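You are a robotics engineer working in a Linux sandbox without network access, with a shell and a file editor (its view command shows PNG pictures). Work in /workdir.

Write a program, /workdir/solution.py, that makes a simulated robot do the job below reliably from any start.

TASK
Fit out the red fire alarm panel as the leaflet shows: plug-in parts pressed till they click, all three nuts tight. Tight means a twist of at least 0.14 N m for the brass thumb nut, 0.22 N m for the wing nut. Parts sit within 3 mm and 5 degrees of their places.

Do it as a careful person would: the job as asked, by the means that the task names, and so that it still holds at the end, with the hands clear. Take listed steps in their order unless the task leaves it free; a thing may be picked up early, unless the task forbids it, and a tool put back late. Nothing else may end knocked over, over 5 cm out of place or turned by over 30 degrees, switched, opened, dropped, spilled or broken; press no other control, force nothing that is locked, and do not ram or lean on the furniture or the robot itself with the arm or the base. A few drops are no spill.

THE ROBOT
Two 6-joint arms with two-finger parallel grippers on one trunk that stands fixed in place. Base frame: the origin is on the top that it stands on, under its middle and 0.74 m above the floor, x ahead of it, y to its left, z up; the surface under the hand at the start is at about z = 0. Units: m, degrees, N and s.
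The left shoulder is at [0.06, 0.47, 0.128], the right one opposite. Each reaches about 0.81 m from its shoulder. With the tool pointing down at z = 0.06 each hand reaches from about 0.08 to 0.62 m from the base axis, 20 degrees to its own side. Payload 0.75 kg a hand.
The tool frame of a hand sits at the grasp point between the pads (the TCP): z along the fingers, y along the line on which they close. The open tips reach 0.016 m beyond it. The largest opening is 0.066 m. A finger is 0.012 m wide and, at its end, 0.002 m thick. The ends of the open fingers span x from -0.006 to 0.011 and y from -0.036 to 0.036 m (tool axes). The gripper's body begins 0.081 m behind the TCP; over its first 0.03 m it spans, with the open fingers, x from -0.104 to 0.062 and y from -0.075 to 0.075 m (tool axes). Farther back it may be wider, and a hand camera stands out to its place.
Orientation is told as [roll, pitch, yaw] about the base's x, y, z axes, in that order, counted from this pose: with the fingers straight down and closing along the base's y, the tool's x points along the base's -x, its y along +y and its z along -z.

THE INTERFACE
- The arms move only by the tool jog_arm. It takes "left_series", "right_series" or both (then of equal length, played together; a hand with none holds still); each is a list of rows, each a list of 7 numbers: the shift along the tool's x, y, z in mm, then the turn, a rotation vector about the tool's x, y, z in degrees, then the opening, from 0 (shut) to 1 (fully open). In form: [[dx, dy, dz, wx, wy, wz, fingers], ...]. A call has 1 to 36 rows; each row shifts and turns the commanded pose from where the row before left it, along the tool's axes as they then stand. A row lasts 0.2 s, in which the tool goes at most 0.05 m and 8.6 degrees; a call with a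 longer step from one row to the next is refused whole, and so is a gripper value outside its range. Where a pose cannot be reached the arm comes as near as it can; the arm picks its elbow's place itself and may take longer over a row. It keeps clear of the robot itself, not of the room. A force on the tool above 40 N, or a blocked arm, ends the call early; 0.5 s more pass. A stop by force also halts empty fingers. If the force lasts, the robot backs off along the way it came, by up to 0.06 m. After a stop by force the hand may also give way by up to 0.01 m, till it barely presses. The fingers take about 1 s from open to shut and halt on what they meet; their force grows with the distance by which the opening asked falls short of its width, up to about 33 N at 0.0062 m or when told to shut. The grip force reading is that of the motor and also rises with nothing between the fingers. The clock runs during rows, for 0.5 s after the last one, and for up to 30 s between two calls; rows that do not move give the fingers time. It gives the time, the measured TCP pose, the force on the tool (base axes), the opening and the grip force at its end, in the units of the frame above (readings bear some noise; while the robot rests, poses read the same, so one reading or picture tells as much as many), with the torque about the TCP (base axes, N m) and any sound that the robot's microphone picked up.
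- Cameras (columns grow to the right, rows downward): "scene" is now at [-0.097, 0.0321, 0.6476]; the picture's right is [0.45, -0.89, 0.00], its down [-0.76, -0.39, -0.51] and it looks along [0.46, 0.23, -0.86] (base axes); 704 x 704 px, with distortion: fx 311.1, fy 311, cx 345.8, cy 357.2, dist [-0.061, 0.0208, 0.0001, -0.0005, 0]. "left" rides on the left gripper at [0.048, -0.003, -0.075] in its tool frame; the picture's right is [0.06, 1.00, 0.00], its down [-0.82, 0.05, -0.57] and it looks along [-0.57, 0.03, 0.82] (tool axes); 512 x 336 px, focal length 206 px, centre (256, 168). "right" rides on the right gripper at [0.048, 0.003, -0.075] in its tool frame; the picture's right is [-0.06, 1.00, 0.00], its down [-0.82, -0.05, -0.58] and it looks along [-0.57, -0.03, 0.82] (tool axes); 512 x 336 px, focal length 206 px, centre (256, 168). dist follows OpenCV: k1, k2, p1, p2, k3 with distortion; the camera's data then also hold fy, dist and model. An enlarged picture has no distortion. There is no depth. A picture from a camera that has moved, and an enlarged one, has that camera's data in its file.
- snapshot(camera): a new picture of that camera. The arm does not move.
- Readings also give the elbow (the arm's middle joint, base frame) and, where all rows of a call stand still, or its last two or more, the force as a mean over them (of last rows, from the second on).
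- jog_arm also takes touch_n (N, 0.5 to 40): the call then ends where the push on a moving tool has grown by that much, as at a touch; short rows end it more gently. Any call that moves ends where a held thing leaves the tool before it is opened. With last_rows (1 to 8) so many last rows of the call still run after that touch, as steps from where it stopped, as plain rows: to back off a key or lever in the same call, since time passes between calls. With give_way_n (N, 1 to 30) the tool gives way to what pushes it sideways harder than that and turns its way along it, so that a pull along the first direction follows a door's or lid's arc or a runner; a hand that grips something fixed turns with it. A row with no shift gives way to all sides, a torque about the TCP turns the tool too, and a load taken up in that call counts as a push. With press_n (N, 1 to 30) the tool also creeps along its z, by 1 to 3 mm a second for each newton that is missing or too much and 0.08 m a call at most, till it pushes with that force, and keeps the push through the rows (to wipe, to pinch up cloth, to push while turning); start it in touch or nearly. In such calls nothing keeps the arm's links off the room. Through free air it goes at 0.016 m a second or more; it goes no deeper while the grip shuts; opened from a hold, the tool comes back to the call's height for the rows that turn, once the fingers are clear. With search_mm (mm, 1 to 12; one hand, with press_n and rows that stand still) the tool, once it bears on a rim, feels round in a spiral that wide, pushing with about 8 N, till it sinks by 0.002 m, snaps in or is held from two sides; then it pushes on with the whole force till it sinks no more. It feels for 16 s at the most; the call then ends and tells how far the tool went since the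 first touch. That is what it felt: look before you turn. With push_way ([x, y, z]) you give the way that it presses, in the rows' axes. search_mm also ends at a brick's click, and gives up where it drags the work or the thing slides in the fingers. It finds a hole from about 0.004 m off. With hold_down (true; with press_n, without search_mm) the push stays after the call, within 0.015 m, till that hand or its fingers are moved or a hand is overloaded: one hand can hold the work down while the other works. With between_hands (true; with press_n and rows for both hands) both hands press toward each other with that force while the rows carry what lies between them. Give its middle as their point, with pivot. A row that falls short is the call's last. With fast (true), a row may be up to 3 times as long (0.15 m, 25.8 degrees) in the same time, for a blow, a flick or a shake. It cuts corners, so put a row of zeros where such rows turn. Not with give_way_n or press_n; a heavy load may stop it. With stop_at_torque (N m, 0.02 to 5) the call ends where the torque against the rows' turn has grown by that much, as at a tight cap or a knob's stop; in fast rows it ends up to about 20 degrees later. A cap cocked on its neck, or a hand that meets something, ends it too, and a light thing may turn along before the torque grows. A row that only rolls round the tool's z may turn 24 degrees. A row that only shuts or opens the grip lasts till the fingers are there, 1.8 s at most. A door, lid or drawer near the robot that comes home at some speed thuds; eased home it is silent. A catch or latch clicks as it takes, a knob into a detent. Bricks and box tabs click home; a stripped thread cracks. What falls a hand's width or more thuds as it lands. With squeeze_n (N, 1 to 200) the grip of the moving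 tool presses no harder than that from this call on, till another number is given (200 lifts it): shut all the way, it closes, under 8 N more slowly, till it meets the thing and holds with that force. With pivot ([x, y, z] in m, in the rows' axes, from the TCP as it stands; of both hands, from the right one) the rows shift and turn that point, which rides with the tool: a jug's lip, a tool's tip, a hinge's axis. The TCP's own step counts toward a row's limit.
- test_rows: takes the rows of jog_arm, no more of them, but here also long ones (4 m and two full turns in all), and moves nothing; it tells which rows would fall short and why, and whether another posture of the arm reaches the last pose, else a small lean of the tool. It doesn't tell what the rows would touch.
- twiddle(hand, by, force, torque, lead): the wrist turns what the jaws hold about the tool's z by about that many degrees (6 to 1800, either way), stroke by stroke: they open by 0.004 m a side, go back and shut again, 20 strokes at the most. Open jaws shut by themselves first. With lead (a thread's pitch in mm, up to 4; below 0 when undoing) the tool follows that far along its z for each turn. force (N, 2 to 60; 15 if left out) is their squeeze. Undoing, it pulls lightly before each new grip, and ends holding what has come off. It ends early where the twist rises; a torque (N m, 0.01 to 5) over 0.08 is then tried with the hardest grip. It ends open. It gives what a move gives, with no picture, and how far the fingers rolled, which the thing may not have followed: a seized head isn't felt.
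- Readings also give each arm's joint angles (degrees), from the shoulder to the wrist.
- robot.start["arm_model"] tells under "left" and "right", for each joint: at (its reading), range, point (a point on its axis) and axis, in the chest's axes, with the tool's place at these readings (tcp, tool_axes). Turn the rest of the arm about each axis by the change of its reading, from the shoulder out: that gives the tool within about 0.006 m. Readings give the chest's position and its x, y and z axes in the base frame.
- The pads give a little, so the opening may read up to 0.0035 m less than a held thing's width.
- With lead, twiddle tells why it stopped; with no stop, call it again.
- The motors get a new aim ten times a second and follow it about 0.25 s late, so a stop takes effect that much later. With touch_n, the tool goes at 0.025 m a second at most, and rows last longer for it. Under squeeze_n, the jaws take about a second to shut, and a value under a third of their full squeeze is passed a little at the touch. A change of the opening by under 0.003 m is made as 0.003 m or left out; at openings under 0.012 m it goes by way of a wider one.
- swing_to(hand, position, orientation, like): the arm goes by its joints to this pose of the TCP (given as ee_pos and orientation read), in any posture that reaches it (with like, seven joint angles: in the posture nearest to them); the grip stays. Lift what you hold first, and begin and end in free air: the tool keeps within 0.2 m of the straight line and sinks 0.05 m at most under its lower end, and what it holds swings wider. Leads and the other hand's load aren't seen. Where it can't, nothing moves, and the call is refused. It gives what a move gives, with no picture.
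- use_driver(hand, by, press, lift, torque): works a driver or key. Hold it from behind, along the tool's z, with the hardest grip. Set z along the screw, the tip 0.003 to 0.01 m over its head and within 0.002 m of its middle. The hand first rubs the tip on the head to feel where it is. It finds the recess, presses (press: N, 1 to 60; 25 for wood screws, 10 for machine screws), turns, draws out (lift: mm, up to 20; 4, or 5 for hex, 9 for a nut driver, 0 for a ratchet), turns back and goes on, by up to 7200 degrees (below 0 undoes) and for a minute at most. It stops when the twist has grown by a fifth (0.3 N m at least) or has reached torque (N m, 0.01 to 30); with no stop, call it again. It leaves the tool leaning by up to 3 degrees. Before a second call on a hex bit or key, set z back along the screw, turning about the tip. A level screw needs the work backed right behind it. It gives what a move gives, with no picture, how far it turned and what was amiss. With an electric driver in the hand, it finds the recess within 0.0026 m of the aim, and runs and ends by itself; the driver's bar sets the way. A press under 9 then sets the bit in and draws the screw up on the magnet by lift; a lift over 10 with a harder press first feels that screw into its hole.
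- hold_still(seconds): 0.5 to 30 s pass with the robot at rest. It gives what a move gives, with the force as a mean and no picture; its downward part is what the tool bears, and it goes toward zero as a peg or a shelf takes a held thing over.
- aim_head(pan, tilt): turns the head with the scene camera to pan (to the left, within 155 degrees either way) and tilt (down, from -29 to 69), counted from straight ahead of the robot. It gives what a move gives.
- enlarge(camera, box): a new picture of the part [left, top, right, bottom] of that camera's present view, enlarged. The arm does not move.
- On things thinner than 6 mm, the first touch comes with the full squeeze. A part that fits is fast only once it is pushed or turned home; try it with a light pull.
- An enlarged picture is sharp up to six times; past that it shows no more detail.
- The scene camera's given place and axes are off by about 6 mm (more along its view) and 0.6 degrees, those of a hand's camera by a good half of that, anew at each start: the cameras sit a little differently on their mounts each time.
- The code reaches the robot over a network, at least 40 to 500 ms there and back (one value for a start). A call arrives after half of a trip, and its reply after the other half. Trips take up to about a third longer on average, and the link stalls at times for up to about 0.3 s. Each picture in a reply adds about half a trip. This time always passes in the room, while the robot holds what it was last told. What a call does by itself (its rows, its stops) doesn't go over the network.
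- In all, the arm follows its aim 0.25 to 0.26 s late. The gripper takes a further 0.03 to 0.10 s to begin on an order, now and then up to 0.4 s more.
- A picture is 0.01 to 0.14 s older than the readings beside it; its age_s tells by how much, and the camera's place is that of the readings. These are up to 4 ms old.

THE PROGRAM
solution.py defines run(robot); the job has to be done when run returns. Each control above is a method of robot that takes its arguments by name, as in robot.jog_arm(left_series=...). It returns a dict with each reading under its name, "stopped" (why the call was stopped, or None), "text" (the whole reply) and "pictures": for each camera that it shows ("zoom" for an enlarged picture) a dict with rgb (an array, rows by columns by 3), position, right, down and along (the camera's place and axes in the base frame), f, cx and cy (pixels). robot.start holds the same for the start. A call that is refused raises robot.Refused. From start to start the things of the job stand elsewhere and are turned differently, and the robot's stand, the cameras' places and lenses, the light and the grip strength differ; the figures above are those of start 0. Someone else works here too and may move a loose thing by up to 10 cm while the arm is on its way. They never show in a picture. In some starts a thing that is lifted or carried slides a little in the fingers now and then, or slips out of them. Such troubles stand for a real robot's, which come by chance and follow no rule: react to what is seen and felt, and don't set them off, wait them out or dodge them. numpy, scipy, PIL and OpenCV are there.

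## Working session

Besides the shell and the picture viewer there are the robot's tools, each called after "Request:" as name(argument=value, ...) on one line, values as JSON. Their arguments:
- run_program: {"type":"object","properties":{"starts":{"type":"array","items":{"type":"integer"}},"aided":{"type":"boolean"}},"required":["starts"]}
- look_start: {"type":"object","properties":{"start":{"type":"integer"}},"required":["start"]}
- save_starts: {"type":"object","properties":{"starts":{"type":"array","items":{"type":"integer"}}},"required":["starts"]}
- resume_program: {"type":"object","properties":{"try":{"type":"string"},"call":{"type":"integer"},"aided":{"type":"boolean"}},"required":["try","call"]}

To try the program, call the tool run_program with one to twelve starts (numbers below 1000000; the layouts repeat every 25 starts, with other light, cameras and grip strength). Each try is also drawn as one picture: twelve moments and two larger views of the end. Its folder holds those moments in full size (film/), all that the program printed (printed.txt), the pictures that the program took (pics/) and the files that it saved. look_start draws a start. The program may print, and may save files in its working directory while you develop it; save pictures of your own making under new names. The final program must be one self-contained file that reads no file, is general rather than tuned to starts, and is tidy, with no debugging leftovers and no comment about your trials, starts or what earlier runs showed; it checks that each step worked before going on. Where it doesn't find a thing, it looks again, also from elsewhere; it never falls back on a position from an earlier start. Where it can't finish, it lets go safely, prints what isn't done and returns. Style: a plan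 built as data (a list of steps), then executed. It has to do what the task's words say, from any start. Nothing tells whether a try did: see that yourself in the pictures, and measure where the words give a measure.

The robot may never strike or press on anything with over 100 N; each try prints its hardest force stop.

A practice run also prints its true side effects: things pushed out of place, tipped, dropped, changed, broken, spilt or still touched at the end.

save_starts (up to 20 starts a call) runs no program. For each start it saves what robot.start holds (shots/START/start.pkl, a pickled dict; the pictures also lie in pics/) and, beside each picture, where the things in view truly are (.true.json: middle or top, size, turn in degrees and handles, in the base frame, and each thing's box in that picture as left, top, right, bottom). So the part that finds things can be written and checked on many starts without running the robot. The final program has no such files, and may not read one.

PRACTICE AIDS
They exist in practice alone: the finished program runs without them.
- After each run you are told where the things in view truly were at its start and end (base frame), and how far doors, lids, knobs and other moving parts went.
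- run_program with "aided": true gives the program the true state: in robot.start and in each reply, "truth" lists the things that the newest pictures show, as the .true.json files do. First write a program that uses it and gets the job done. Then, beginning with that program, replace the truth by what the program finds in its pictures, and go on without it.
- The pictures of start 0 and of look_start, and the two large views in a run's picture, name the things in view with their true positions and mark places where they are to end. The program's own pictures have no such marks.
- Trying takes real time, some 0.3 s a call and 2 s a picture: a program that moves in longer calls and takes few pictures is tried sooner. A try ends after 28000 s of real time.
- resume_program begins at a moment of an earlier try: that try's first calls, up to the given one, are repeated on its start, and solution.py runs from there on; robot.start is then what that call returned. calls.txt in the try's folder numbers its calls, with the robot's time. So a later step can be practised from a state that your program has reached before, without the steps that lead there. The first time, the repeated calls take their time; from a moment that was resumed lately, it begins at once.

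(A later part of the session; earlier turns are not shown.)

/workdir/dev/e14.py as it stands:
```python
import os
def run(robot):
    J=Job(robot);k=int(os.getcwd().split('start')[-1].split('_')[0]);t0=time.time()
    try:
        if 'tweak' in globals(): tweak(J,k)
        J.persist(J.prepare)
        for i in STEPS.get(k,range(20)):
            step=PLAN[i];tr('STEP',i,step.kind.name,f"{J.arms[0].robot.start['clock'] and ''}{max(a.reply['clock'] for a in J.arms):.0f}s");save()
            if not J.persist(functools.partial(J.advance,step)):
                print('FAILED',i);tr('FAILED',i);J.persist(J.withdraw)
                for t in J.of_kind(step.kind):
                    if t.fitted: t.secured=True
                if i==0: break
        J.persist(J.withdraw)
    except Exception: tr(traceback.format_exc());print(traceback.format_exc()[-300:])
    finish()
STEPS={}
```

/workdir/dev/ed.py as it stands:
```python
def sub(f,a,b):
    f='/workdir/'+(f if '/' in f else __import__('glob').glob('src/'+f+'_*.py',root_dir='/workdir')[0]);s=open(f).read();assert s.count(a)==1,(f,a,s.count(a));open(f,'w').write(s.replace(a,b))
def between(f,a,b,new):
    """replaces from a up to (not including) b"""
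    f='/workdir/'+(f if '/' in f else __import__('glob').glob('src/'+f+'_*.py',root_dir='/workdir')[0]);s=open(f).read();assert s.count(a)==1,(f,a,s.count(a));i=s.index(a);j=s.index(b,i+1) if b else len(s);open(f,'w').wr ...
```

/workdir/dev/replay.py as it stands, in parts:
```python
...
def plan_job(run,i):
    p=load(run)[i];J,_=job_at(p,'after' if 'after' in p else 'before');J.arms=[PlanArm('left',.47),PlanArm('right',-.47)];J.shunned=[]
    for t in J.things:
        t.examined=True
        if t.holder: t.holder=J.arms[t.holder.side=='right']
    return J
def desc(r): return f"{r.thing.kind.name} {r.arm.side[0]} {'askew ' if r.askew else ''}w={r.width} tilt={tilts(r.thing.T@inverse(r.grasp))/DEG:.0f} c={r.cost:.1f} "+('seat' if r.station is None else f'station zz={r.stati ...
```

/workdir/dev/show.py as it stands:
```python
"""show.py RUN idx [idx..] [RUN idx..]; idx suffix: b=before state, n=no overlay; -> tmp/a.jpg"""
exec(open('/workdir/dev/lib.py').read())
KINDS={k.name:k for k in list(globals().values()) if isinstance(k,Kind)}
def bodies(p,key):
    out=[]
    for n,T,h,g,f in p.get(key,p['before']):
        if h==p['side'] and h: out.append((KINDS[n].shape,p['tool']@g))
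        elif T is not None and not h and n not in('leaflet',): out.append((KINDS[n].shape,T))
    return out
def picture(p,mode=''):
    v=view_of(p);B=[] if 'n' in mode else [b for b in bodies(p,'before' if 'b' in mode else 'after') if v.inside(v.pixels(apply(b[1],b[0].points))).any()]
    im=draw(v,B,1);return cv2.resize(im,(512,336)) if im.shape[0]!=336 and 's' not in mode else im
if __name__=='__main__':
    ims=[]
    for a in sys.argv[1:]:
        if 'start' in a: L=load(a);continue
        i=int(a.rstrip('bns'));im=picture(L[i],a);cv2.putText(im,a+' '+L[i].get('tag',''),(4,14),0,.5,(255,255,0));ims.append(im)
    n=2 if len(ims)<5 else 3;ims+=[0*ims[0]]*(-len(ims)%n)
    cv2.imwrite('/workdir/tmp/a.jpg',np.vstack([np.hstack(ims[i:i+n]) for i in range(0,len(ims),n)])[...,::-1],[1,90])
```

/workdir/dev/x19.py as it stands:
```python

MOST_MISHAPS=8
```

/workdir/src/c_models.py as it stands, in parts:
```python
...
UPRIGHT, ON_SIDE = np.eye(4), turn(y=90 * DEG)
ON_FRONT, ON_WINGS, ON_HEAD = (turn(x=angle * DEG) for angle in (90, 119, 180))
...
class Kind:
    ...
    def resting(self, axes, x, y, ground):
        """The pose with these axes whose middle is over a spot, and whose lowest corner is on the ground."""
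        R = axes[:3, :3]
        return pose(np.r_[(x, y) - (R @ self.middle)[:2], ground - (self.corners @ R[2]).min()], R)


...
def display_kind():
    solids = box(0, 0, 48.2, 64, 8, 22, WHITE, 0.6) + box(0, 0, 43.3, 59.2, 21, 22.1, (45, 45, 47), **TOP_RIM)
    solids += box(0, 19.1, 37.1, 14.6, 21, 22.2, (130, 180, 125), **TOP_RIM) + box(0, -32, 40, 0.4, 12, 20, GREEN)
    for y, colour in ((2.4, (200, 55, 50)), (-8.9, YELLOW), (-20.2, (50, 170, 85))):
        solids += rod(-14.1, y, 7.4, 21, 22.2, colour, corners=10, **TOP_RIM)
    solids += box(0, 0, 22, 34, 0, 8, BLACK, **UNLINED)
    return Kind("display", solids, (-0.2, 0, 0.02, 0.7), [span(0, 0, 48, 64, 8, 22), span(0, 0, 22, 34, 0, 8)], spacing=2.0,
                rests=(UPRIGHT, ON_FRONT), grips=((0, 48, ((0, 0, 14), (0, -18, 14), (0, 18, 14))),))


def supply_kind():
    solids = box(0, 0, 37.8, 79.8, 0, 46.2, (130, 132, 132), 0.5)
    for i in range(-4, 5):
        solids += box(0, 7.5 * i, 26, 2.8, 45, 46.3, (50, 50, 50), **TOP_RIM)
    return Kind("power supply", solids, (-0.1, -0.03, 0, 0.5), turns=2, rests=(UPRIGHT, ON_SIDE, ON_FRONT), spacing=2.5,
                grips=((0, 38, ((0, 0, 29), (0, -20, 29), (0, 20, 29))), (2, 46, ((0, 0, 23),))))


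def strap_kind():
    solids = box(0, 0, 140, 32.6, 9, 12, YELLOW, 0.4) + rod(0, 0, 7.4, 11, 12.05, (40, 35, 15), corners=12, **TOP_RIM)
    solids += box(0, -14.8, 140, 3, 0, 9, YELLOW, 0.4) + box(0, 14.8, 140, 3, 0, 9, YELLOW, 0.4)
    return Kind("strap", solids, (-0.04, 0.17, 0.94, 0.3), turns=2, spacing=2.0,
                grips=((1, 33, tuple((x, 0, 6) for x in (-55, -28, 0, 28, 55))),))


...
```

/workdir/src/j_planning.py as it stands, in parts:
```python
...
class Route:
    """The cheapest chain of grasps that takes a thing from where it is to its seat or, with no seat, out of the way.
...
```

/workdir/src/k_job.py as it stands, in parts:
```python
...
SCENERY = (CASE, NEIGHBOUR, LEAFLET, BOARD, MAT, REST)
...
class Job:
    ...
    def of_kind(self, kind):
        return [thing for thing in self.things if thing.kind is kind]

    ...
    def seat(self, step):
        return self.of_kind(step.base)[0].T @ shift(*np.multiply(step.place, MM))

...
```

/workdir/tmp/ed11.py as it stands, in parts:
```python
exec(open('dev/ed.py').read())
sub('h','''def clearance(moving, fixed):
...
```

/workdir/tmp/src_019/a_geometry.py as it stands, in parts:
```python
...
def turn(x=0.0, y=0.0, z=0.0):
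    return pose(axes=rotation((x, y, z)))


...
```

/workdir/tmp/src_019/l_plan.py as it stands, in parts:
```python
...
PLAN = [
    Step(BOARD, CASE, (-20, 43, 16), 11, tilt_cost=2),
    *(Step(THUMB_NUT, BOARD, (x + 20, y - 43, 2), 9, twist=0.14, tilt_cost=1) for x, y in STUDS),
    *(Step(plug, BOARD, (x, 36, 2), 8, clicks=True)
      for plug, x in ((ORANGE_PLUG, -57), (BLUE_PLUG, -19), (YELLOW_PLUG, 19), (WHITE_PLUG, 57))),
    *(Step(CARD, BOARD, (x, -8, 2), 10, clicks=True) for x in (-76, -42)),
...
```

```bash
cd /workdir && python3 - <<'E'
exec(open('dev/ed.py').read())
sub('c','''turns=2, spacing=2.0,
                grips=((1, 33, tuple((x, 0, 6) for x in (-55, -28, 0, 28, 55))),))''','''turns=2, rests=(UPRIGHT, ON_FRONT, ON_HEAD, ON_SIDE), spacing=2.0,
                grips=((1, 33, [(x, 0, 6) for x in (-55, -28, 0, 28, 55)]), (2, 12, [(x, 11, 6) for x in (-60, -30, 0, 30, 60)])))''')
sub('c','''rests=(UPRIGHT, ON_FRONT), grips=((0, 48, ((0, 0, 14), (0, -18, 14), (0, 18, 14))),))''','''rests=(UPRIGHT, ON_HEAD, ON_FRONT, ON_FRONT.T, ON_SIDE, ON_SIDE.T),
                grips=((0, 48, ((0, 0, 14), (0, -18, 14), (0, 18, 14))), (2, 14, [(x, y, 15) for x in (-17, 17) for y in (-24, 24)])))''')
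sub('c','rests=(UPRIGHT, ON_SIDE, ON_FRONT), spacing=2.5','rests=(UPRIGHT, ON_SIDE, ON_FRONT, ON_HEAD), spacing=2.5')
E
cat > tmp/t18.py <<'E'
exec(open('/workdir/dev/replay.py').read())
J=plan_job('020_start5',58)
for st in (18,14,15):
  step=PLAN[st];t=J.of_kind(step.kind)[0];T0=t.T
  for rest in step.kind.rests:
    t.T=step.kind.resting(turn(z=.3)@rest,.2,-.3,0);t0=time.time()
    r=Route(J.arms,[x for x in J.things if x is t or x.fitted or x.kind in SCENERY],t,J.seat(step),step.tilt_cost);print(rest[2,:3].round(),desc(r),r.works,round(time.time()-t0,1))
  t.T=T0
E
python3 tmp/t18.py
```

```text
[0. 0. 1.] strap r w=33 tilt=30 c=3.2 seat True 0.3
[0. 1. 0.] strap r w=12 tilt=45 c=9.2 station zz=0.0 True 0.8
[ 0.  0. -1.] strap r w=33 tilt=45 c=12.2 station zz=0.0 True 1.3
[-1.  0.  0.] strap r w=33 tilt=60 c=3.6 seat True 0.2
[0. 0. 1.] display r w=48 tilt=15 c=5.3 seat True 0.3
[ 0.  0. -1.] display r w=48 tilt=45 c=15.3 station zz=0.0 True 1.8
[0. 1. 0.] display r w=48 tilt=30 c=13.0 station zz=0.0 True 1.7
[ 0. -1.  0.] display r w=48 tilt=45 c=7.8 station zz=1.0 True 0.8
[-1.  0.  0.] display r w=14 tilt=45 c=14.2 station zz=0.0 True 1.4
[1. 0. 0.] display r w=14 tilt=45 c=14.7 station zz=0.0 True 1.4
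[0. 0. 1.] power supply r w=38 tilt=15 c=3.9 seat True 0.1
[-1.  0.  0.] power supply r w=46 tilt=45 c=11.9 station zz=0.0 True 1.0
[0. 1. 0.] power supply r w=46 tilt=30 c=10.8 station zz=0.0 True 0.9
[ 0.  0. -1.] power supply r w=38 tilt=45 c=12.7 station zz=0.0 True 1.3
```

```bash
cd /workdir && cat src/*.py dev/trace.py dev/e14.py dev/x19.py > solution.py && python3 -c "import solution"
```

```text
(no output)
```

Request:
run_program(starts=[12,13,14,15,16,17,18,19,20,21,22,23])

```text
start 12: the program ran to its end; ended at 88 s after 134 calls; force stops 0; side effects: none; picture: runs/021_start12/film.png
truly, at the start (base frame, m): red panel case middle [0.354, 0.3, 0.042], turned -88.0 degrees; main circuit board middle [0.161, 0.636, 0.027], turned 5.0 degrees; standby battery middle [0.393, 0.608, 0.031], turned 93.0 degrees; standby battery middle [0.534, 0.687, 0.031], turned -43.0 degrees; power supply middle [0.56, 0.568, 0.023], turned 45.0 degrees; yellow battery strap middle [0.505, 0.28, 0.006], turned -90.0 degrees; orange terminal plug middle [0.152, -0.067, 0.007], turned -128.0 degrees; blue terminal plug middle [0.12, 0.315, 0.007], turned 30.0 degrees; yellow terminal plug middle [0.324, -0.099, 0.013], turned 101.0 degrees; white terminal plug middle [0.24, -0.181, 0.007], turned -112.0 degrees; blue zone card middle [0.42, 0.063, 0.026], turned -90.0 degrees; blue zone card middle [0.42, 0.011, 0.026], turned -90.0 degrees; grey relay middle [0.33, -0.199, 0.008], turned -35.0 degrees; grey relay middle [0.349, -0.026, 0.014], turned -161.0 degrees; red fuse carrier middle [0.164, 0.095, 0.005], turned 31.0 degrees; red fuse carrier middle [0.376, 0.111, 0.005], turned -18.0 degrees
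truly, at the end (base frame, m): red panel case middle [0.354, 0.3, 0.042], turned -88.0 degrees; standby battery middle [0.393, 0.608, 0.031], turned 93.0 degrees; standby battery middle [0.534, 0.687, 0.031], turned -43.0 degrees; power supply middle [0.56, 0.568, 0.023], turned 45.0 degrees; yellow battery strap middle [0.505, 0.28, 0.006], turned -90.0 degrees; orange terminal plug middle [0.152, -0.067, 0.007], turned -128.0 degrees; blue terminal plug middle [0.12, 0.315, 0.007], turned 30.0 degrees; yellow terminal plug middle [0.324, -0.099, 0.013], turned 101.0 degrees; white terminal plug middle [0.24, -0.181, 0.007], turned -112.0 degrees; blue zone card middle [0.42, 0.063, 0.026], turned -90.0 degrees; blue zone card middle [0.42, 0.011, 0.026], turned -90.0 degrees; grey relay middle [0.33, -0.199, 0.008], turned -35.0 degrees; grey relay middle [0.349, -0.026, 0.014], turned -161.0 degrees; red fuse carrier middle [0.164, 0.095, 0.005], turned 31.0 degrees; red fuse carrier middle [0.376, 0.111, 0.005], turned -18.0 degrees; round buzzer middle [0.203, 0.153, 0.008], turned -163.0 degrees
Mishap: the panel case is not in sight.
Mishap: the panel case is not in sight.
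Mishap: the panel case is not in sight.
Mishap: the panel case is not in sight.
Mishap: the panel case is not in sight.
Mishap: the panel case is not in sight.
Mishap: the panel case is not in sight.
Mishap: the panel case is not in sight.
 seat
    return self.of_kind(step.base)[0].T @ shift(*np.multiply(step.place, MM))
           ~~~~~~~~~~~~~~~~~~~~~~~~~~~~~^~~~~~~~~~~~~~~~~~~~~~~~~~~~~~~~~~~~~
ValueError: matmul: Input operand 0 does not have enough dimensions (has 0, gufunc core with signature (n?,k),(k,m?)->(n?,m?) requires 1)

cpu 40 s, 284 MB

start 13: the program ran to its end; ended at 2304 s after 1554 calls; force stops 0; side effects: none; picture: runs/021_start13/film.png
truly, at the start (base frame, m): red panel case middle [0.35, 0.03, 0.042], turned -90.0 degrees; main circuit board middle [0.304, 0.379, 0.027], turned 28.0 degrees; standby battery middle [0.556, 0.411, 0.031], turned -104.0 degrees; power supply middle [0.166, 0.038, 0.023], turned 54.0 degrees; yellow battery strap middle [0.502, 0.062, 0.006], turned -90.0 degrees; orange terminal plug middle [0.188, -0.464, 0.007], turned 98.0 degrees; blue terminal plug middle [0.129, -0.218, 0.007], turned -97.0 degrees; yellow terminal plug middle [0.157, -0.116, 0.007], turned 126.0 degrees; white terminal plug middle [0.206, -0.081, 0.007], turned -8.0 degrees; blue zone card middle [0.42, -0.187, 0.026], turned -90.0 degrees; blue zone card middle [0.42, -0.239, 0.026], turned -90.0 degrees; grey relay middle [0.218, -0.146, 0.011], turned 103.0 degrees; grey relay middle [0.246, -0.388, 0.011], turned -87.0 degrees; red fuse carrier middle [0.503, -0.181, 0.005], turned -58.0 degrees; red fuse carrier middle [0.43, -0.358, 0.011], turned 1.0 degrees; round buzzer middle [0.146, -0.275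, 0.008], turned -157.0 degrees
truly, at the end (base frame, m): red panel case middle [0.348, 0.03, 0.042], turned -90.0 degrees; main circuit board middle [0.391, 0.05, 0.03], turned -90.0 degrees; standby battery middle [0.286, 0.007, 0.037], turned -90.0 degrees; standby battery middle [0.286, 0.117, 0.037], turned 90.0 degrees; power supply middle [0.4, -0.089, 0.029], turned 90.0 degrees; yellow battery strap middle [0.286, 0.062, 0.065], turned -89.0 degrees; orange terminal plug middle [0.427, 0.107, 0.029], turned -90.0 degrees; blue terminal plug middle [0.427, 0.069, 0.029], turned -90.0 degrees; yellow terminal plug middle [0.427, 0.031, 0.029], turned -90.0 degrees; white terminal plug middle [0.427, -0.007, 0.029], turned -90.0 degrees; blue zone card middle [0.383, 0.092, 0.038], turned -91.0 degrees; blue zone card middle [0.383, 0.127, 0.038], turned 90.0 degrees; grey relay middle [0.393, 0.008, 0.03], turned -90.0 degrees; grey relay middle [0.393, -0.024, 0.03], turned -90.0 degrees; red fuse carrier middle [0.355, 0.026, 0.028], turned 90.0 degrees; red fuse carrier middle [0.355, 0.062, 0.028], turned 90.0 degrees
Mishap: the white plug is not in its seat.
Mishap: the display did not enter its seat.
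cpu 226 s, 285 MB

start 14: the program ran to its end; ended at 2486 s after 1489 calls; force stops 0; side effects: none; picture: runs/021_start14/film.png
truly, at the start (base frame, m): red panel case middle [0.245, 0.089, 0.042], turned 2.0 degrees; main circuit board middle [0.248, 0.498, 0.029], turned -109.0 degrees; standby battery middle [0.491, 0.577, 0.031], turned 40.0 degrees; standby battery middle [0.399, 0.458, 0.031], turned -50.0 degrees; power supply middle [0.162, 0.313, 0.023], turned -45.0 degrees; yellow battery strap middle [0.442, 0.295, 0.006], turned -12.0 degrees; orange terminal plug middle [0.072, -0.232, 0.007], turned 63.0 degrees; blue terminal plug middle [0.346, -0.249, 0.013], turned 49.0 degrees; yellow terminal plug middle [0.135, -0.092, 0.007], turned 146.0 degrees; white terminal plug middle [0.497, -0.007, 0.007], turned -61.0 degrees; blue zone card middle [0.42, -0.087, 0.026], turned -90.0 degrees; blue zone card middle [0.42, -0.139, 0.026], turned -90.0 degrees; grey relay middle [0.442, 0.011, 0.008], turned 97.0 degrees; grey relay middle [0.338, -0.171, 0.014], turned 176.0 degrees; red fuse carrier middle [0.541, -0.153, 0.005], turned 71.0 degrees; red fuse carrier middle [0.289, -0.138, 0.011], turned 160.0 degrees
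truly, at the end (base frame, m): red panel case middle [0.245, 0.09, 0.042], turned 2.0 degrees; main circuit board middle [0.223, 0.132, 0.03], turned 2.0 degrees; standby battery middle [0.27, 0.029, 0.037], turned 2.0 degrees; standby battery middle [0.161, 0.025, 0.037], turned 2.0 degrees; power supply middle [0.36, 0.147, 0.029], turned 2.0 degrees; yellow battery strap middle [0.215, 0.028, 0.065], turned 2.0 degrees; orange terminal plug middle [0.165, 0.166, 0.029], turned 2.0 degrees; blue terminal plug middle [0.203, 0.168, 0.029], turned 2.0 degrees; yellow terminal plug middle [0.241, 0.169, 0.029], turned 2.0 degrees; white terminal plug middle [0.279, 0.17, 0.029], turned 2.0 degrees; blue zone card middle [0.147, 0.122, 0.038], turned 2.0 degrees; blue zone card middle [0.181, 0.123, 0.038], turned -178.0 degrees; grey relay middle [0.297, 0.137, 0.03], turned -177.0 degrees; grey relay middle [0.265, 0.136, 0.03], turned 2.0 degrees; red fuse carrier middle [0.248, 0.097, 0.029], turned 2.0 degrees; red fuse carrier middle [0.212, 0.096, 0.028], turned -178.0 degrees
Mishap: the thumb nut is not where it was.
Mishap: the fingers missed the wing nut.
Mishap: the fingers missed the wing nut.
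Mishap: the wing nut is not where it was.
Mishap: the right arm was stopped: stopped in row 1 (right hand): the held thing left the tool; the commanded pose is now the measured one.
Mishap: the wing nut is not where it was.
Mishap: the wing nut is not where it was.
Mishap: no way to handle the wing nut.
Mishap: the wing nut is not where it was.
FAILED 19
cpu 206 s, 303 MB

start 15: the program ran to its end; ended at 1960 s after 1305 calls; force stops 0; side effects: fp plug orange is still touched; picture: runs/021_start15/film.png
truly, at the start (base frame, m): red panel case middle [0.3, 0.03, 0.042], turned -90.0 degrees; main circuit board middle [0.02, 0.21, 0.023], turned 61.0 degrees; standby battery middle [0.582, 0.315, 0.031], turned -132.0 degrees; standby battery middle [0.47, 0.354, 0.031], turned -139.0 degrees; power supply middle [0.327, 0.261, 0.023], turned 64.0 degrees; yellow battery strap middle [0.451, 0.113, 0.006], turned -91.0 degrees; orange terminal plug middle [0.457, -0.035, 0.007], turned -139.0 degrees; blue terminal plug middle [0.322, -0.357, 0.013], turned 166.0 degrees; yellow terminal plug middle [0.083, -0.23, 0.007], turned -134.0 degrees; white terminal plug middle [0.095, -0.35, 0.007], turned -141.0 degrees; blue zone card middle [0.373, -0.184, 0.026], turned -90.0 degrees; blue zone card middle [0.373, -0.236, 0.026], turned -90.0 degrees; grey relay middle [0.127, 0.048, 0.008], turned 138.0 degrees; grey relay middle [0.535, -0.22, 0.008], turned -24.0 degrees; red fuse carrier middle [0.071, -0.136, 0.005], turned -180.0 degrees; red fuse carrier middle [0.185, -0.413, 0.005], turned 161.0 degrees
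truly, at the end (base frame, m): red panel case middle [0.298, 0.029, 0.042], turned -90.0 degrees; main circuit board middle [0.34, 0.049, 0.03], turned -91.0 degrees; standby battery middle [0.582, 0.315, 0.031], turned -132.0 degrees; standby battery middle [0.47, 0.354, 0.031], turned -139.0 degrees; power supply middle [0.327, 0.261, 0.023], turned 64.0 degrees; yellow battery strap middle [0.451, 0.113, 0.006], turned -91.0 degrees; orange terminal plug middle [0.154, 0.565, 0.265], turned -21.0 degrees; blue terminal plug middle [0.322, -0.357, 0.013], turned 166.0 degrees; yellow terminal plug middle [0.083, -0.23, 0.007], turned -134.0 degrees; white terminal plug middle [0.095, -0.35, 0.007], turned -141.0 degrees; blue zone card middle [0.373, -0.184, 0.026], turned -90.0 degrees; blue zone card middle [0.373, -0.236, 0.026], turned -90.0 degrees; grey relay middle [0.127, 0.048, 0.008], turned 138.0 degrees; grey relay middle [0.535, -0.22, 0.008], turned -24.0 degrees; red fuse carrier middle [0.071, -0.136, 0.005], turned -180.0 degrees; red fuse carrier middle [0.185, -0.413, 0.005], turned 161.0 degrees
pped: None.
Mishap: the left arm was stopped: None.
Mishap: the left arm was stopped: None.
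Mishap: the left arm was stopped: None.
Mishap: the left arm was stopped: None.
Mishap: the left arm was stopped: None.
Mishap: the left arm was stopped: None.
Mishap: the left arm was stopped: None.
Mishap: the left arm was stopped: None.
Mishap: the left arm was stopped: None.
Mishap: the left arm was stopped: None.
Mishap: the left arm was stopped: None.
Mishap: the left arm was stopped: None.
Mishap: the left arm was stopped: None.
FAILED 17
Mishap: the left arm was stopped: None.
Mishap: the left arm was stopped: None.
Mishap: the left arm was stopped: None.
Mishap: the left arm was stopped: None.
Mishap: the left arm was stopped: None.
Mishap: the left arm was stopped: None.
Mishap: the left arm was stopped: None.
Mishap: the left arm was stopped: None.
Mishap: the left arm was stopped: None.
Mishap: the left arm was stopped: None.
Mishap: the left arm was stopped: None.
Mishap: the left arm was stopped: None.
Mishap: the left arm was stopped: None.
Mishap: the left arm was stopped: None.
Mishap: the left arm was stopped: None.
Mishap: the left arm was stopped: None.
FAILED 18
Mishap: the left arm was stopped: None.
Mishap: the left arm was stopped: None.
Mishap: the left arm was stopped: None.
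Mishap: the left arm was stopped: None.
Mishap: the left arm was stopped: None.
Mishap: the left arm was stopped: None.
Mishap: the left arm was stopped: None.
Mishap: the left arm was stopped: None.
Mishap: the left arm was stopped: None.
Mishap: the left arm was stopped: None.
Mishap: the left arm was stopped: None.
Mishap: the left arm was stopped: None.
Mishap: the left arm was stopped: None.
Mishap: the left arm was stopped: None.
Mishap: the left arm was stopped: None.
Mishap: the left arm was stopped: None.
FAILED 19
Mishap: the left arm was stopped: None.
Mishap: the left arm was stopped: None.
Mishap: the left arm was stopped: None.
Mishap: the left arm was stopped: None.
Mishap: the left arm was stopped: None.
Mishap: the left arm was stopped: None.
Mishap: the left arm was stopped: None.
Mishap: the left arm was stopped: None.
Mishap: the left arm was stopped: None.
Mishap: the left arm was stopped: None.
Mishap: the left arm was stopped: None.
Mishap: the left arm was stopped: None.
Mishap: the left arm was stopped: None.
Mishap: the left arm was stopped: None.
Mishap: the left arm was stopped: None.
Mishap: the left arm was stopped: None.
cpu 606 s, 276 MB

start 16: the program ran to its end; ended at 2488 s after 1706 calls; force stops 1, the hardest at 40 N; side effects: none; picture: runs/021_start16/film.png
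truly, at the start (base frame, m): red panel case middle [0.342, 0.082, 0.042], turned -92.0 degrees; main circuit board middle [0.332, 0.452, 0.025], turned -176.0 degrees; standby battery middle [0.592, 0.479, 0.031], turned 109.0 degrees; standby battery middle [0.502, 0.342, 0.031], turned 2.0 degrees; power supply middle [0.374, 0.349, 0.023], turned 105.0 degrees; yellow battery strap middle [0.493, 0.085, 0.006], turned -90.0 degrees; orange terminal plug middle [0.498, -0.068, 0.007], turned 7.0 degrees; blue terminal plug middle [0.307, -0.17, 0.013], turned -79.0 degrees; yellow terminal plug middle [0.517, -0.308, 0.007], turned -166.0 degrees; white terminal plug middle [0.119, -0.014, 0.007], turned -8.0 degrees; blue zone card middle [0.42, -0.137, 0.026], turned -90.0 degrees; blue zone card middle [0.42, -0.189, 0.026], turned -90.0 degrees; grey relay middle [0.472, -0.179, 0.014], turned -13.0 degrees; grey relay middle [0.136, 0.035, 0.008], turned -164.0 degrees; red fuse carrier middle [0.478, -0.213, 0.011], turned -17.0 degrees; red fuse carrier middle [0.217, -0.209, 0.011], turned 131.0 degrees
truly, at the end (base frame, m): red panel case middle [0.342, 0.083, 0.042], turned -91.0 degrees; main circuit board middle [0.385, 0.102, 0.03], turned -91.0 degrees; standby battery middle [0.281, 0.172, 0.037], turned -91.0 degrees; standby battery middle [0.279, 0.061, 0.037], turned -91.0 degrees; power supply middle [0.391, -0.037, 0.029], turned -92.0 degrees; yellow battery strap middle [0.28, 0.117, 0.065], turned -91.0 degrees; orange terminal plug middle [0.422, 0.158, 0.029], turned -91.0 degrees; blue terminal plug middle [0.421, 0.12, 0.029], turned -91.0 degrees; yellow terminal plug middle [0.42, 0.082, 0.029], turned -91.0 degrees; white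 terminal plug middle [0.42, 0.044, 0.029], turned -91.0 degrees; blue zone card middle [0.378, 0.144, 0.038], turned -91.0 degrees; blue zone card middle [0.379, 0.178, 0.038], turned 88.0 degrees; grey relay middle [0.472, -0.18, 0.014], turned -16.0 degrees; grey relay middle [0.386, 0.06, 0.03], turned -91.0 degrees; red fuse carrier middle [0.348, 0.079, 0.028], turned 89.0 degrees; red fuse carrier middle [0.349, 0.115, 0.029], turned -91.0 degrees
Mishap: the blue plug is not where it was.
Mishap: the blue plug is not where it was.
Mishap: the left arm was stopped: stopped in row 3 (left hand): the force on the tool passed its limit at 40 N (the readings are from after the stop); the commanded pose is now the measured one.
Mishap: the relay is not where it was.
Mishap: the relay is not where it was.
Mishap: the relay is not where it was.
Mishap: the relay is not where it was.
Mishap: the left arm was stopped: stopped in row 4 (left hand): the arm was blocked (arm near the robot's body); the commanded pose is now the measured one.
Mishap: the left arm was stopped: None.
Mishap: the left arm was stopped: None.
Mishap: the left arm was stopped: None.
FAILED 10
Mishap: the fuse did not enter its seat.
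cpu 251 s, 303 MB

start 17: the program ran to its end; ended at 2488 s after 1705 calls; force stops 0; side effects: none; picture: runs/021_start17/film.png
truly, at the start (base frame, m): red panel case middle [0.35, -0.02, 0.042], turned -90.0 degrees; main circuit board middle [0.174, 0.243, 0.028], turned 5.0 degrees; standby battery middle [0.377, 0.42, 0.031], turned -100.0 degrees; standby battery middle [0.564, 0.388, 0.031], turned -66.0 degrees; power supply middle [0.491, 0.274, 0.023], turned 144.0 degrees; yellow battery strap middle [0.505, -0.02, 0.006], turned -90.0 degrees; orange terminal plug middle [0.47, -0.4, 0.013], turned -166.0 degrees; blue terminal plug middle [0.594, -0.265, 0.007], turned -67.0 degrees; yellow terminal plug middle [0.356, -0.504, 0.007], turned 90.0 degrees; white terminal plug middle [0.425, -0.364, 0.013], turned -82.0 degrees; blue zone card middle [0.42, -0.237, 0.026], turned -90.0 degrees; blue zone card middle [0.42, -0.289, 0.026], turned -90.0 degrees; grey relay middle [0.192, -0.092, 0.008], turned 126.0 degrees; grey relay middle [0.127, -0.017, 0.008], turned -168.0 degrees; red fuse carrier middle [0.158, -0.238, 0.005], turned -101.0 degrees; red fuse carrier middle [0.492, -0.144, 0.005], turned -148.0 degrees
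truly, at the end (base frame, m): red panel case middle [0.348, -0.022, 0.042], turned -91.0 degrees; main circuit board middle [0.392, -0.003, 0.03], turned -91.0 degrees; standby battery middle [0.286, -0.043, 0.037], turned -91.0 degrees; standby battery middle [0.288, 0.067, 0.037], turned -91.0 degrees; power supply middle [0.398, -0.141, 0.029], turned -91.0 degrees; yellow battery strap middle [0.287, 0.01, 0.065], turned -91.0 degrees; orange terminal plug middle [0.429, 0.053, 0.029], turned -91.0 degrees; blue terminal plug middle [0.428, 0.015, 0.029], turned -91.0 degrees; yellow terminal plug middle [0.427, -0.023, 0.029], turned -91.0 degrees; white terminal plug middle [0.427, -0.061, 0.029], turned -91.0 degrees; blue zone card middle [0.385, 0.073, 0.038], turned 89.0 degrees; blue zone card middle [0.384, 0.039, 0.038], turned -92.0 degrees; grey relay middle [0.392, -0.077, 0.03], turned -91.0 degrees; grey relay middle [0.393, -0.045, 0.03], turned -91.0 degrees; red fuse carrier middle [0.356, 0.01, 0.028], turned -91.0 degrees; red fuse carrier middle [0.355, -0.026, 0.028], turned 89.0 degrees
Mishap: the circuit board is not where it was.
Mishap: the thumb nut is not where it was.
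Mishap: the right arm was stopped: None.
Mishap: the right arm was stopped: None.
Mishap: the right arm was stopped: None.
Mishap: the right arm was stopped: None.
Mishap: the right arm was stopped: None.
Mishap: the right arm was stopped: None.
Mishap: the right arm was stopped: None.
Mishap: the right arm was stopped: None.
FAILED 14
Mishap: the strap did not enter its seat.
Mishap: the strap did not enter its seat.
cpu 276 s, 295 MB

start 18: the program ran to its end; ended at 2648 s after 1726 calls; force stops 0; side effects: none; picture: runs/021_start18/film.png
truly, at the start (base frame, m): red panel case middle [0.35, -0.02, 0.042], turned -90.0 degrees; main circuit board middle [0.049, 0.219, 0.023], turned -50.0 degrees; standby battery middle [0.402, 0.295, 0.031], turned 27.0 degrees; standby battery middle [0.59, 0.403, 0.031], turned 68.0 degrees; power supply middle [0.315, 0.202, 0.023], turned 22.0 degrees; yellow battery strap middle [0.508, -0.042, 0.006], turned -86.0 degrees; orange terminal plug middle [0.38, -0.3, 0.013], turned -174.0 degrees; blue terminal plug middle [0.163, -0.141, 0.007], turned 7.0 degrees; yellow terminal plug middle [0.507, -0.181, 0.007], turned -66.0 degrees; white terminal plug middle [0.373, -0.254, 0.013], turned -145.0 degrees; blue zone card middle [0.441, -0.223, 0.026], turned -88.0 degrees; blue zone card middle [0.443, -0.275, 0.026], turned -88.0 degrees; grey relay middle [0.352, -0.46, 0.008], turned -78.0 degrees; grey relay middle [0.19, 0.052, 0.008], turned -124.0 degrees; red fuse carrier middle [0.393, -0.445, 0.005], turned -99.0 degrees; red fuse carrier middle [0.2, -0.218, 0.005], turned 133.0 degrees
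truly, at the end (base frame, m): red panel case middle [0.348, -0.019, 0.042], turned -89.0 degrees; main circuit board middle [0.389, 0.002, 0.03], turned -89.0 degrees; standby battery middle [0.402, 0.295, 0.031], turned 27.0 degrees; standby battery middle [0.284, 0.067, 0.037], turned -89.0 degrees; power supply middle [0.401, -0.137, 0.029], turned -89.0 degrees; yellow battery strap middle [0.286, 0.012, 0.064], turned 92.0 degrees; orange terminal plug middle [0.424, 0.06, 0.029], turned -89.0 degrees; blue terminal plug middle [0.425, 0.022, 0.029], turned -89.0 degrees; yellow terminal plug middle [0.426, -0.016, 0.029], turned -89.0 degrees; white terminal plug middle [0.426, -0.054, 0.029], turned -89.0 degrees; blue zone card middle [0.381, 0.044, 0.038], turned -90.0 degrees; blue zone card middle [0.38, 0.078, 0.038], turned 91.0 degrees; grey relay middle [0.392, -0.04, 0.03], turned -89.0 degrees; grey relay middle [0.393, -0.072, 0.03], turned 91.0 degrees; red fuse carrier middle [0.353, 0.013, 0.028], turned 91.0 degrees; red fuse carrier middle [0.354, -0.023, 0.028], turned -89.0 degrees
Mishap: the circuit board is not where it was.
Mishap: the circuit board is not where it was.
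Mishap: the yellow plug is not where it was.
Mishap: the yellow plug is not where it was.
Mishap: the left arm was stopped: stopped in row 6 (left hand): the held thing left the tool; the commanded pose is now the measured one.
Mishap: the battery is not where it was.
Mishap: the fingers missed the battery.
Mishap: the battery is not where it was.
Mishap: the battery is not where it was.
Mishap: the battery is not where it was.
Mishap: the battery is not where it was.
Mishap: the battery is not where it was.
Mishap: the battery is not where it was.
FAILED 17
Mishap: the fingers did not get round the wing nut.
cpu 296 s, 305 MB

start 19: the program ran to its end; ended at 63 s after 44 calls; force stops 0; side effects: none; picture: runs/021_start19/film.png
truly, at the start (base frame, m): red panel case middle [0.35, 0.38, 0.042], turned -90.0 degrees; main circuit board middle [0.217, 0.746, 0.028], turned 116.0 degrees; standby battery middle [0.422, 0.611, 0.031], turned 87.0 degrees; standby battery middle [0.475, 0.765, 0.031], turned -73.0 degrees; power supply middle [0.169, 0.286, 0.023], turned 143.0 degrees; yellow battery strap middle [0.505, 0.38, 0.006], turned -90.0 degrees; orange terminal plug middle [0.474, 0.179, 0.013], turned 120.0 degrees; blue terminal plug middle [0.154, 0.151, 0.007], turned -23.0 degrees; yellow terminal plug middle [0.392, 0.001, 0.013], turned 172.0 degrees; white terminal plug middle [0.4, 0.058, 0.013], turned -22.0 degrees; blue zone card middle [0.421, 0.172, 0.026], turned -92.0 degrees; blue zone card middle [0.42, 0.12, 0.026], turned -92.0 degrees; grey relay middle [0.465, 0.116, 0.014], turned -172.0 degrees; grey relay middle [0.272, 0.186, 0.014], turned 18.0 degrees; red fuse carrier middle [0.543, 0.112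, 0.005], turned -6.0 degrees; red fuse carrier middle [0.354, 0.194, 0.011], turned 66.0 degrees
truly, at the end (base frame, m): red panel case middle [0.35, 0.38, 0.042], turned -90.0 degrees; power supply middle [0.169, 0.286, 0.023], turned 143.0 degrees; yellow battery strap middle [0.505, 0.38, 0.006], turned -90.0 degrees; orange terminal plug middle [0.474, 0.179, 0.013], turned 120.0 degrees; blue terminal plug middle [0.154, 0.151, 0.007], turned -23.0 degrees; yellow terminal plug middle [0.392, 0.001, 0.013], turned 172.0 degrees; white terminal plug middle [0.4, 0.058, 0.013], turned -22.0 degrees; blue zone card middle [0.421, 0.172, 0.026], turned -92.0 degrees; blue zone card middle [0.42, 0.12, 0.026], turned -92.0 degrees; grey relay middle [0.465, 0.116, 0.014], turned -172.0 degrees; grey relay middle [0.272, 0.186, 0.014], turned 18.0 degrees; red fuse carrier middle [0.543, 0.112, 0.005], turned -6.0 degrees; red fuse carrier middle [0.354, 0.194, 0.011], turned 66.0 degrees; round buzzer middle [0.094, 0.173, 0.008], turned -95.0 degrees; wing nut middle [0.268, -0.092, 0.008], turned -129.0 degrees; brass thumb nut middle [0.334, 0.028, 0.013], turned -46.0 degrees
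 return _wrapit(obj, method, *args, **kwds)
    result = getattr(arr, method)(*args, **kwds)
ValueError: attempt to get argmax of an empty sequence

cpu 7 s, 245 MB

start 20: the program ran to its end; ended at 3149 s after 1659 calls; force stops 0; side effects: none; picture: runs/021_start20/film.png
truly, at the start (base frame, m): red panel case middle [0.337, 0.087, 0.042], turned -88.0 degrees; main circuit board middle [0.239, 0.411, 0.029], turned -88.0 degrees; standby battery middle [0.381, 0.573, 0.031], turned -99.0 degrees; standby battery middle [0.549, 0.418, 0.031], turned 132.0 degrees; power supply middle [0.424, 0.37, 0.023], turned 14.0 degrees; yellow battery strap middle [0.492, 0.155, 0.006], turned -85.0 degrees; orange terminal plug middle [0.237, -0.354, 0.007], turned -58.0 degrees; blue terminal plug middle [0.171, 0.21, 0.007], turned -18.0 degrees; yellow terminal plug middle [0.413, -0.32, 0.013], turned -106.0 degrees; white terminal plug middle [0.138, 0.121, 0.007], turned -1.0 degrees; blue zone card middle [0.42, -0.137, 0.026], turned -90.0 degrees; blue zone card middle [0.42, -0.189, 0.026], turned -90.0 degrees; grey relay middle [0.121, 0.061, 0.008], turned -94.0 degrees; grey relay middle [0.468, -0.286, 0.014], turned 29.0 degrees; red fuse carrier middle [0.387, -0.256, 0.011], turned 51.0 degrees; red fuse carrier middle [0.215, -0.156, 0.011], turned -69.0 degrees
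truly, at the end (base frame, m): red panel case middle [0.33, 0.093, 0.042], turned -88.0 degrees; main circuit board middle [0.372, 0.115, 0.03], turned -88.0 degrees; standby battery middle [0.27, 0.067, 0.037], turned -88.0 degrees; standby battery middle [0.266, 0.178, 0.037], turned 92.0 degrees; power supply middle [0.387, -0.024, 0.029], turned -88.0 degrees; yellow battery strap middle [0.267, 0.122, 0.065], turned 92.0 degrees; orange terminal plug middle [0.406, 0.173, 0.029], turned -88.0 degrees; blue terminal plug middle [0.408, 0.135, 0.029], turned -88.0 degrees; yellow terminal plug middle [0.409, 0.097, 0.029], turned -88.0 degrees; white terminal plug middle [0.41, 0.059, 0.029], turned -88.0 degrees; blue zone card middle [0.363, 0.157, 0.038], turned -88.0 degrees; blue zone card middle [0.362, 0.19, 0.038], turned 92.0 degrees; grey relay middle [0.376, 0.073, 0.03], turned -88.0 degrees; grey relay middle [0.377, 0.041, 0.03], turned 92.0 degrees; red fuse carrier middle [0.337, 0.09, 0.029], turned -89.0 degrees; red fuse carrier middle [0.336, 0.126, 0.028], turned -88.0 degrees
Mishap: the relay is not where it was.
Mishap: the relay is not where it was.
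Mishap: the display went awry in its socket.
Mishap: the left arm was stopped: stopped in row 7 (left hand): the held thing left the tool; the commanded pose is now the measured one.
Mishap: the battery is not in its seat.
Mishap: the fingers missed the wing nut.
Mishap: the fingers missed the wing nut.
Mishap: the wing nut is not where it was.
Mishap: the fingers missed the wing nut.
Mishap: the right arm was stopped: stopped in row 13 (right hand): the held thing left the tool; the commanded pose is now the measured one.
Mishap: the left arm was stopped: stopped in row 3 (left hand): the held thing left the tool; the commanded pose is now the measured one.
Mishap: no way to handle the wing nut.
Mishap: no way to handle the wing nut.
FAILED 19
cpu 291 s, 306 MB

start 21: the program ran to its end; ended at 2187 s after 1625 calls; force stops 0; side effects: none; picture: runs/021_start21/film.png
truly, at the start (base frame, m): red panel case middle [0.346, -0.017, 0.042], turned -92.0 degrees; main circuit board middle [0.099, 0.176, 0.026], turned 60.0 degrees; standby battery middle [0.426, 0.444, 0.031], turned -180.0 degrees; standby battery middle [0.573, 0.249, 0.031], turned 7.0 degrees; power supply middle [0.335, 0.286, 0.023], turned 26.0 degrees; yellow battery strap middle [0.499, 0.033, 0.006], turned -90.0 degrees; orange terminal plug middle [0.334, -0.507, 0.007], turned -10.0 degrees; blue terminal plug middle [0.604, -0.302, 0.007], turned -18.0 degrees; yellow terminal plug middle [0.138, -0.1, 0.007], turned 90.0 degrees; white terminal plug middle [0.285, -0.486, 0.007], turned 122.0 degrees; blue zone card middle [0.42, -0.237, 0.026], turned -90.0 degrees; blue zone card middle [0.42, -0.289, 0.026], turned -90.0 degrees; grey relay middle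 [0.492, -0.108, 0.008], turned -165.0 degrees; grey relay middle [0.076, -0.089, 0.008], turned 28.0 degrees; red fuse carrier middle [0.362, -0.275, 0.011], turned 165.0 degrees; red fuse carrier middle [0.135, -0.369, 0.005], turned -25.0 degrees
truly, at the end (base frame, m): red panel case middle [0.345, -0.017, 0.042], turned -92.0 degrees; main circuit board middle [0.388, 0.002, 0.03], turned -92.0 degrees; standby battery middle [0.285, 0.071, 0.037], turned 88.0 degrees; standby battery middle [0.282, -0.039, 0.037], turned -91.0 degrees; power supply middle [0.393, -0.137, 0.029], turned -92.0 degrees; yellow battery strap middle [0.284, 0.016, 0.065], turned -92.0 degrees; orange terminal plug middle [0.425, 0.058, 0.029], turned -92.0 degrees; blue terminal plug middle [0.424, 0.02, 0.029], turned -92.0 degrees; yellow terminal plug middle [0.423, -0.018, 0.029], turned -92.0 degrees; white terminal plug middle [0.422, -0.056, 0.029], turned -92.0 degrees; blue zone card middle [0.382, 0.078, 0.038], turned 89.0 degrees; blue zone card middle [0.381, 0.044, 0.038], turned -92.0 degrees; grey relay middle [0.388, -0.072, 0.03], turned 88.0 degrees; grey relay middle [0.388, -0.04, 0.03], turned -92.0 degrees; red fuse carrier middle [0.352, 0.015, 0.028], turned 88.0 degrees; red fuse carrier middle [0.351, -0.021, 0.028], turned 89.0 degrees
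Mishap: the power supply is not where it was.
cpu 230 s, 282 MB

start 22: the program ran to its end; ended at 2425 s after 1674 calls; force stops 0; side effects: none; picture: runs/021_start22/film.png
truly, at the start (base frame, m): red panel case middle [0.3, 0.08, 0.042], turned -90.0 degrees; main circuit board middle [0.1, 0.254, 0.014], turned -92.0 degrees; standby battery middle [0.434, 0.348, 0.031], turned 155.0 degrees; standby battery middle [0.419, 0.528, 0.031], turned -21.0 degrees; power supply middle [0.326, 0.322, 0.023], turned -135.0 degrees; yellow battery strap middle [0.455, 0.08, 0.006], turned -90.0 degrees; orange terminal plug middle [0.151, -0.06, 0.007], turned 40.0 degrees; blue terminal plug middle [0.415, -0.103, 0.011], turned -74.0 degrees; yellow terminal plug middle [0.055, -0.171, 0.007], turned 64.0 degrees; white terminal plug middle [0.172, -0.146, 0.013], turned 179.0 degrees; blue zone card middle [0.37, -0.137, 0.026], turned -90.0 degrees; blue zone card middle [0.37, -0.189, 0.026], turned -90.0 degrees; grey relay middle [0.136, 0.003, 0.008], turned -155.0 degrees; grey relay middle [0.063, -0.082, 0.008], turned 57.0 degrees; red fuse carrier middle [0.081, -0.268, 0.005], turned -26.0 degrees; red fuse carrier middle [0.579, -0.245, 0.005], turned 50.0 degrees
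truly, at the end (base frame, m): red panel case middle [0.297, 0.083, 0.042], turned -90.0 degrees; main circuit board middle [0.34, 0.103, 0.03], turned -90.0 degrees; standby battery middle [0.235, 0.06, 0.037], turned 90.0 degrees; standby battery middle [0.234, 0.17, 0.037], turned -90.0 degrees; power supply middle [0.35, -0.035, 0.029], turned 90.0 degrees; yellow battery strap middle [0.234, 0.115, 0.065], turned -90.0 degrees; orange terminal plug middle [0.375, 0.161, 0.029], turned -90.0 degrees; blue terminal plug middle [0.375, 0.123, 0.029], turned -90.0 degrees; yellow terminal plug middle [0.376, 0.085, 0.029], turned -90.0 degrees; white terminal plug middle [0.376, 0.047, 0.029], turned -90.0 degrees; blue zone card middle [0.331, 0.179, 0.038], turned -89.0 degrees; blue zone card middle [0.331, 0.145, 0.038], turned -90.0 degrees; grey relay middle [0.342, 0.061, 0.03], turned 91.0 degrees; grey relay middle [0.342, 0.029, 0.03], turned -90.0 degrees; red fuse carrier middle [0.304, 0.079, 0.028], turned -90.0 degrees; red fuse carrier middle [0.303, 0.115, 0.028], turned 90.0 degrees
Mishap: the right arm was stopped: None.
Mishap: the relay did not enter its seat.
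Mishap: the fingers missed the wing nut.
Mishap: the wing nut is not where it was.
cpu 271 s, 301 MB

start 23: the program ran to its end; ended at 2040 s after 1484 calls; force stops 0; side effects: none; picture: runs/021_start23/film.png
truly, at the start (base frame, m): red panel case middle [0.254, 0.024, 0.042], turned -90.0 degrees; main circuit board middle [0.124, 0.277, 0.023], turned 1.0 degrees; standby battery middle [0.398, 0.242, 0.031], turned -12.0 degrees; standby battery middle [0.369, 0.343, 0.031], turned 2.0 degrees; power supply middle [0.361, 0.433, 0.023], turned -65.0 degrees; yellow battery strap middle [0.446, -0.003, 0.006], turned -85.0 degrees; orange terminal plug middle [0.379, -0.281, 0.013], turned -59.0 degrees; blue terminal plug middle [0.08, -0.163, 0.007], turned 129.0 degrees; yellow terminal plug middle [0.583, -0.249, 0.007], turned -90.0 degrees; white terminal plug middle [0.307, -0.445, 0.007], turned 86.0 degrees; blue zone card middle [0.37, -0.187, 0.026], turned -90.0 degrees; blue zone card middle [0.37, -0.239, 0.026], turned -90.0 degrees; grey relay middle [0.292, -0.169, 0.014], turned 58.0 degrees; grey relay middle [0.107, 0.015, 0.008], turned -90.0 degrees; red fuse carrier middle [0.178, -0.364, 0.011], turned 120.0 degrees; red fuse carrier middle [0.295, -0.325, 0.011], turned -37.0 degrees
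truly, at the end (base frame, m): red panel case middle [0.252, 0.022, 0.042], turned -90.0 degrees; main circuit board middle [0.295, 0.041, 0.03], turned -90.0 degrees; standby battery middle [0.19, 0.11, 0.037], turned -90.0 degrees; standby battery middle [0.19, 0.0, 0.037], turned -90.0 degrees; power supply middle [0.304, -0.096, 0.029], turned 89.0 degrees; yellow battery strap middle [0.19, 0.054, 0.065], turned -90.0 degrees; orange terminal plug middle [0.331, 0.098, 0.029], turned -90.0 degrees; blue terminal plug middle [0.331, 0.06, 0.029], turned -90.0 degrees; yellow terminal plug middle [0.331, 0.022, 0.029], turned -91.0 degrees; white terminal plug middle [0.33, -0.016, 0.029], turned -89.0 degrees; blue zone card middle [0.287, 0.083, 0.038], turned -90.0 degrees; blue zone card middle [0.287, 0.118, 0.038], turned 90.0 degrees; grey relay middle [0.296, -0.001, 0.03], turned -90.0 degrees; grey relay middle [0.296, -0.033, 0.03], turned 89.0 degrees; red fuse carrier middle [0.259, 0.054, 0.028], turned 89.0 degrees; red fuse carrier middle [0.259, 0.018, 0.028], turned 90.0 degrees
Mishap: the white plug is not where it was.
Mishap: the right arm was stopped: stopped in row 4 (right hand): the held thing left the tool; the commanded pose is now the measured one.
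cpu 217 s, 278 MB
```

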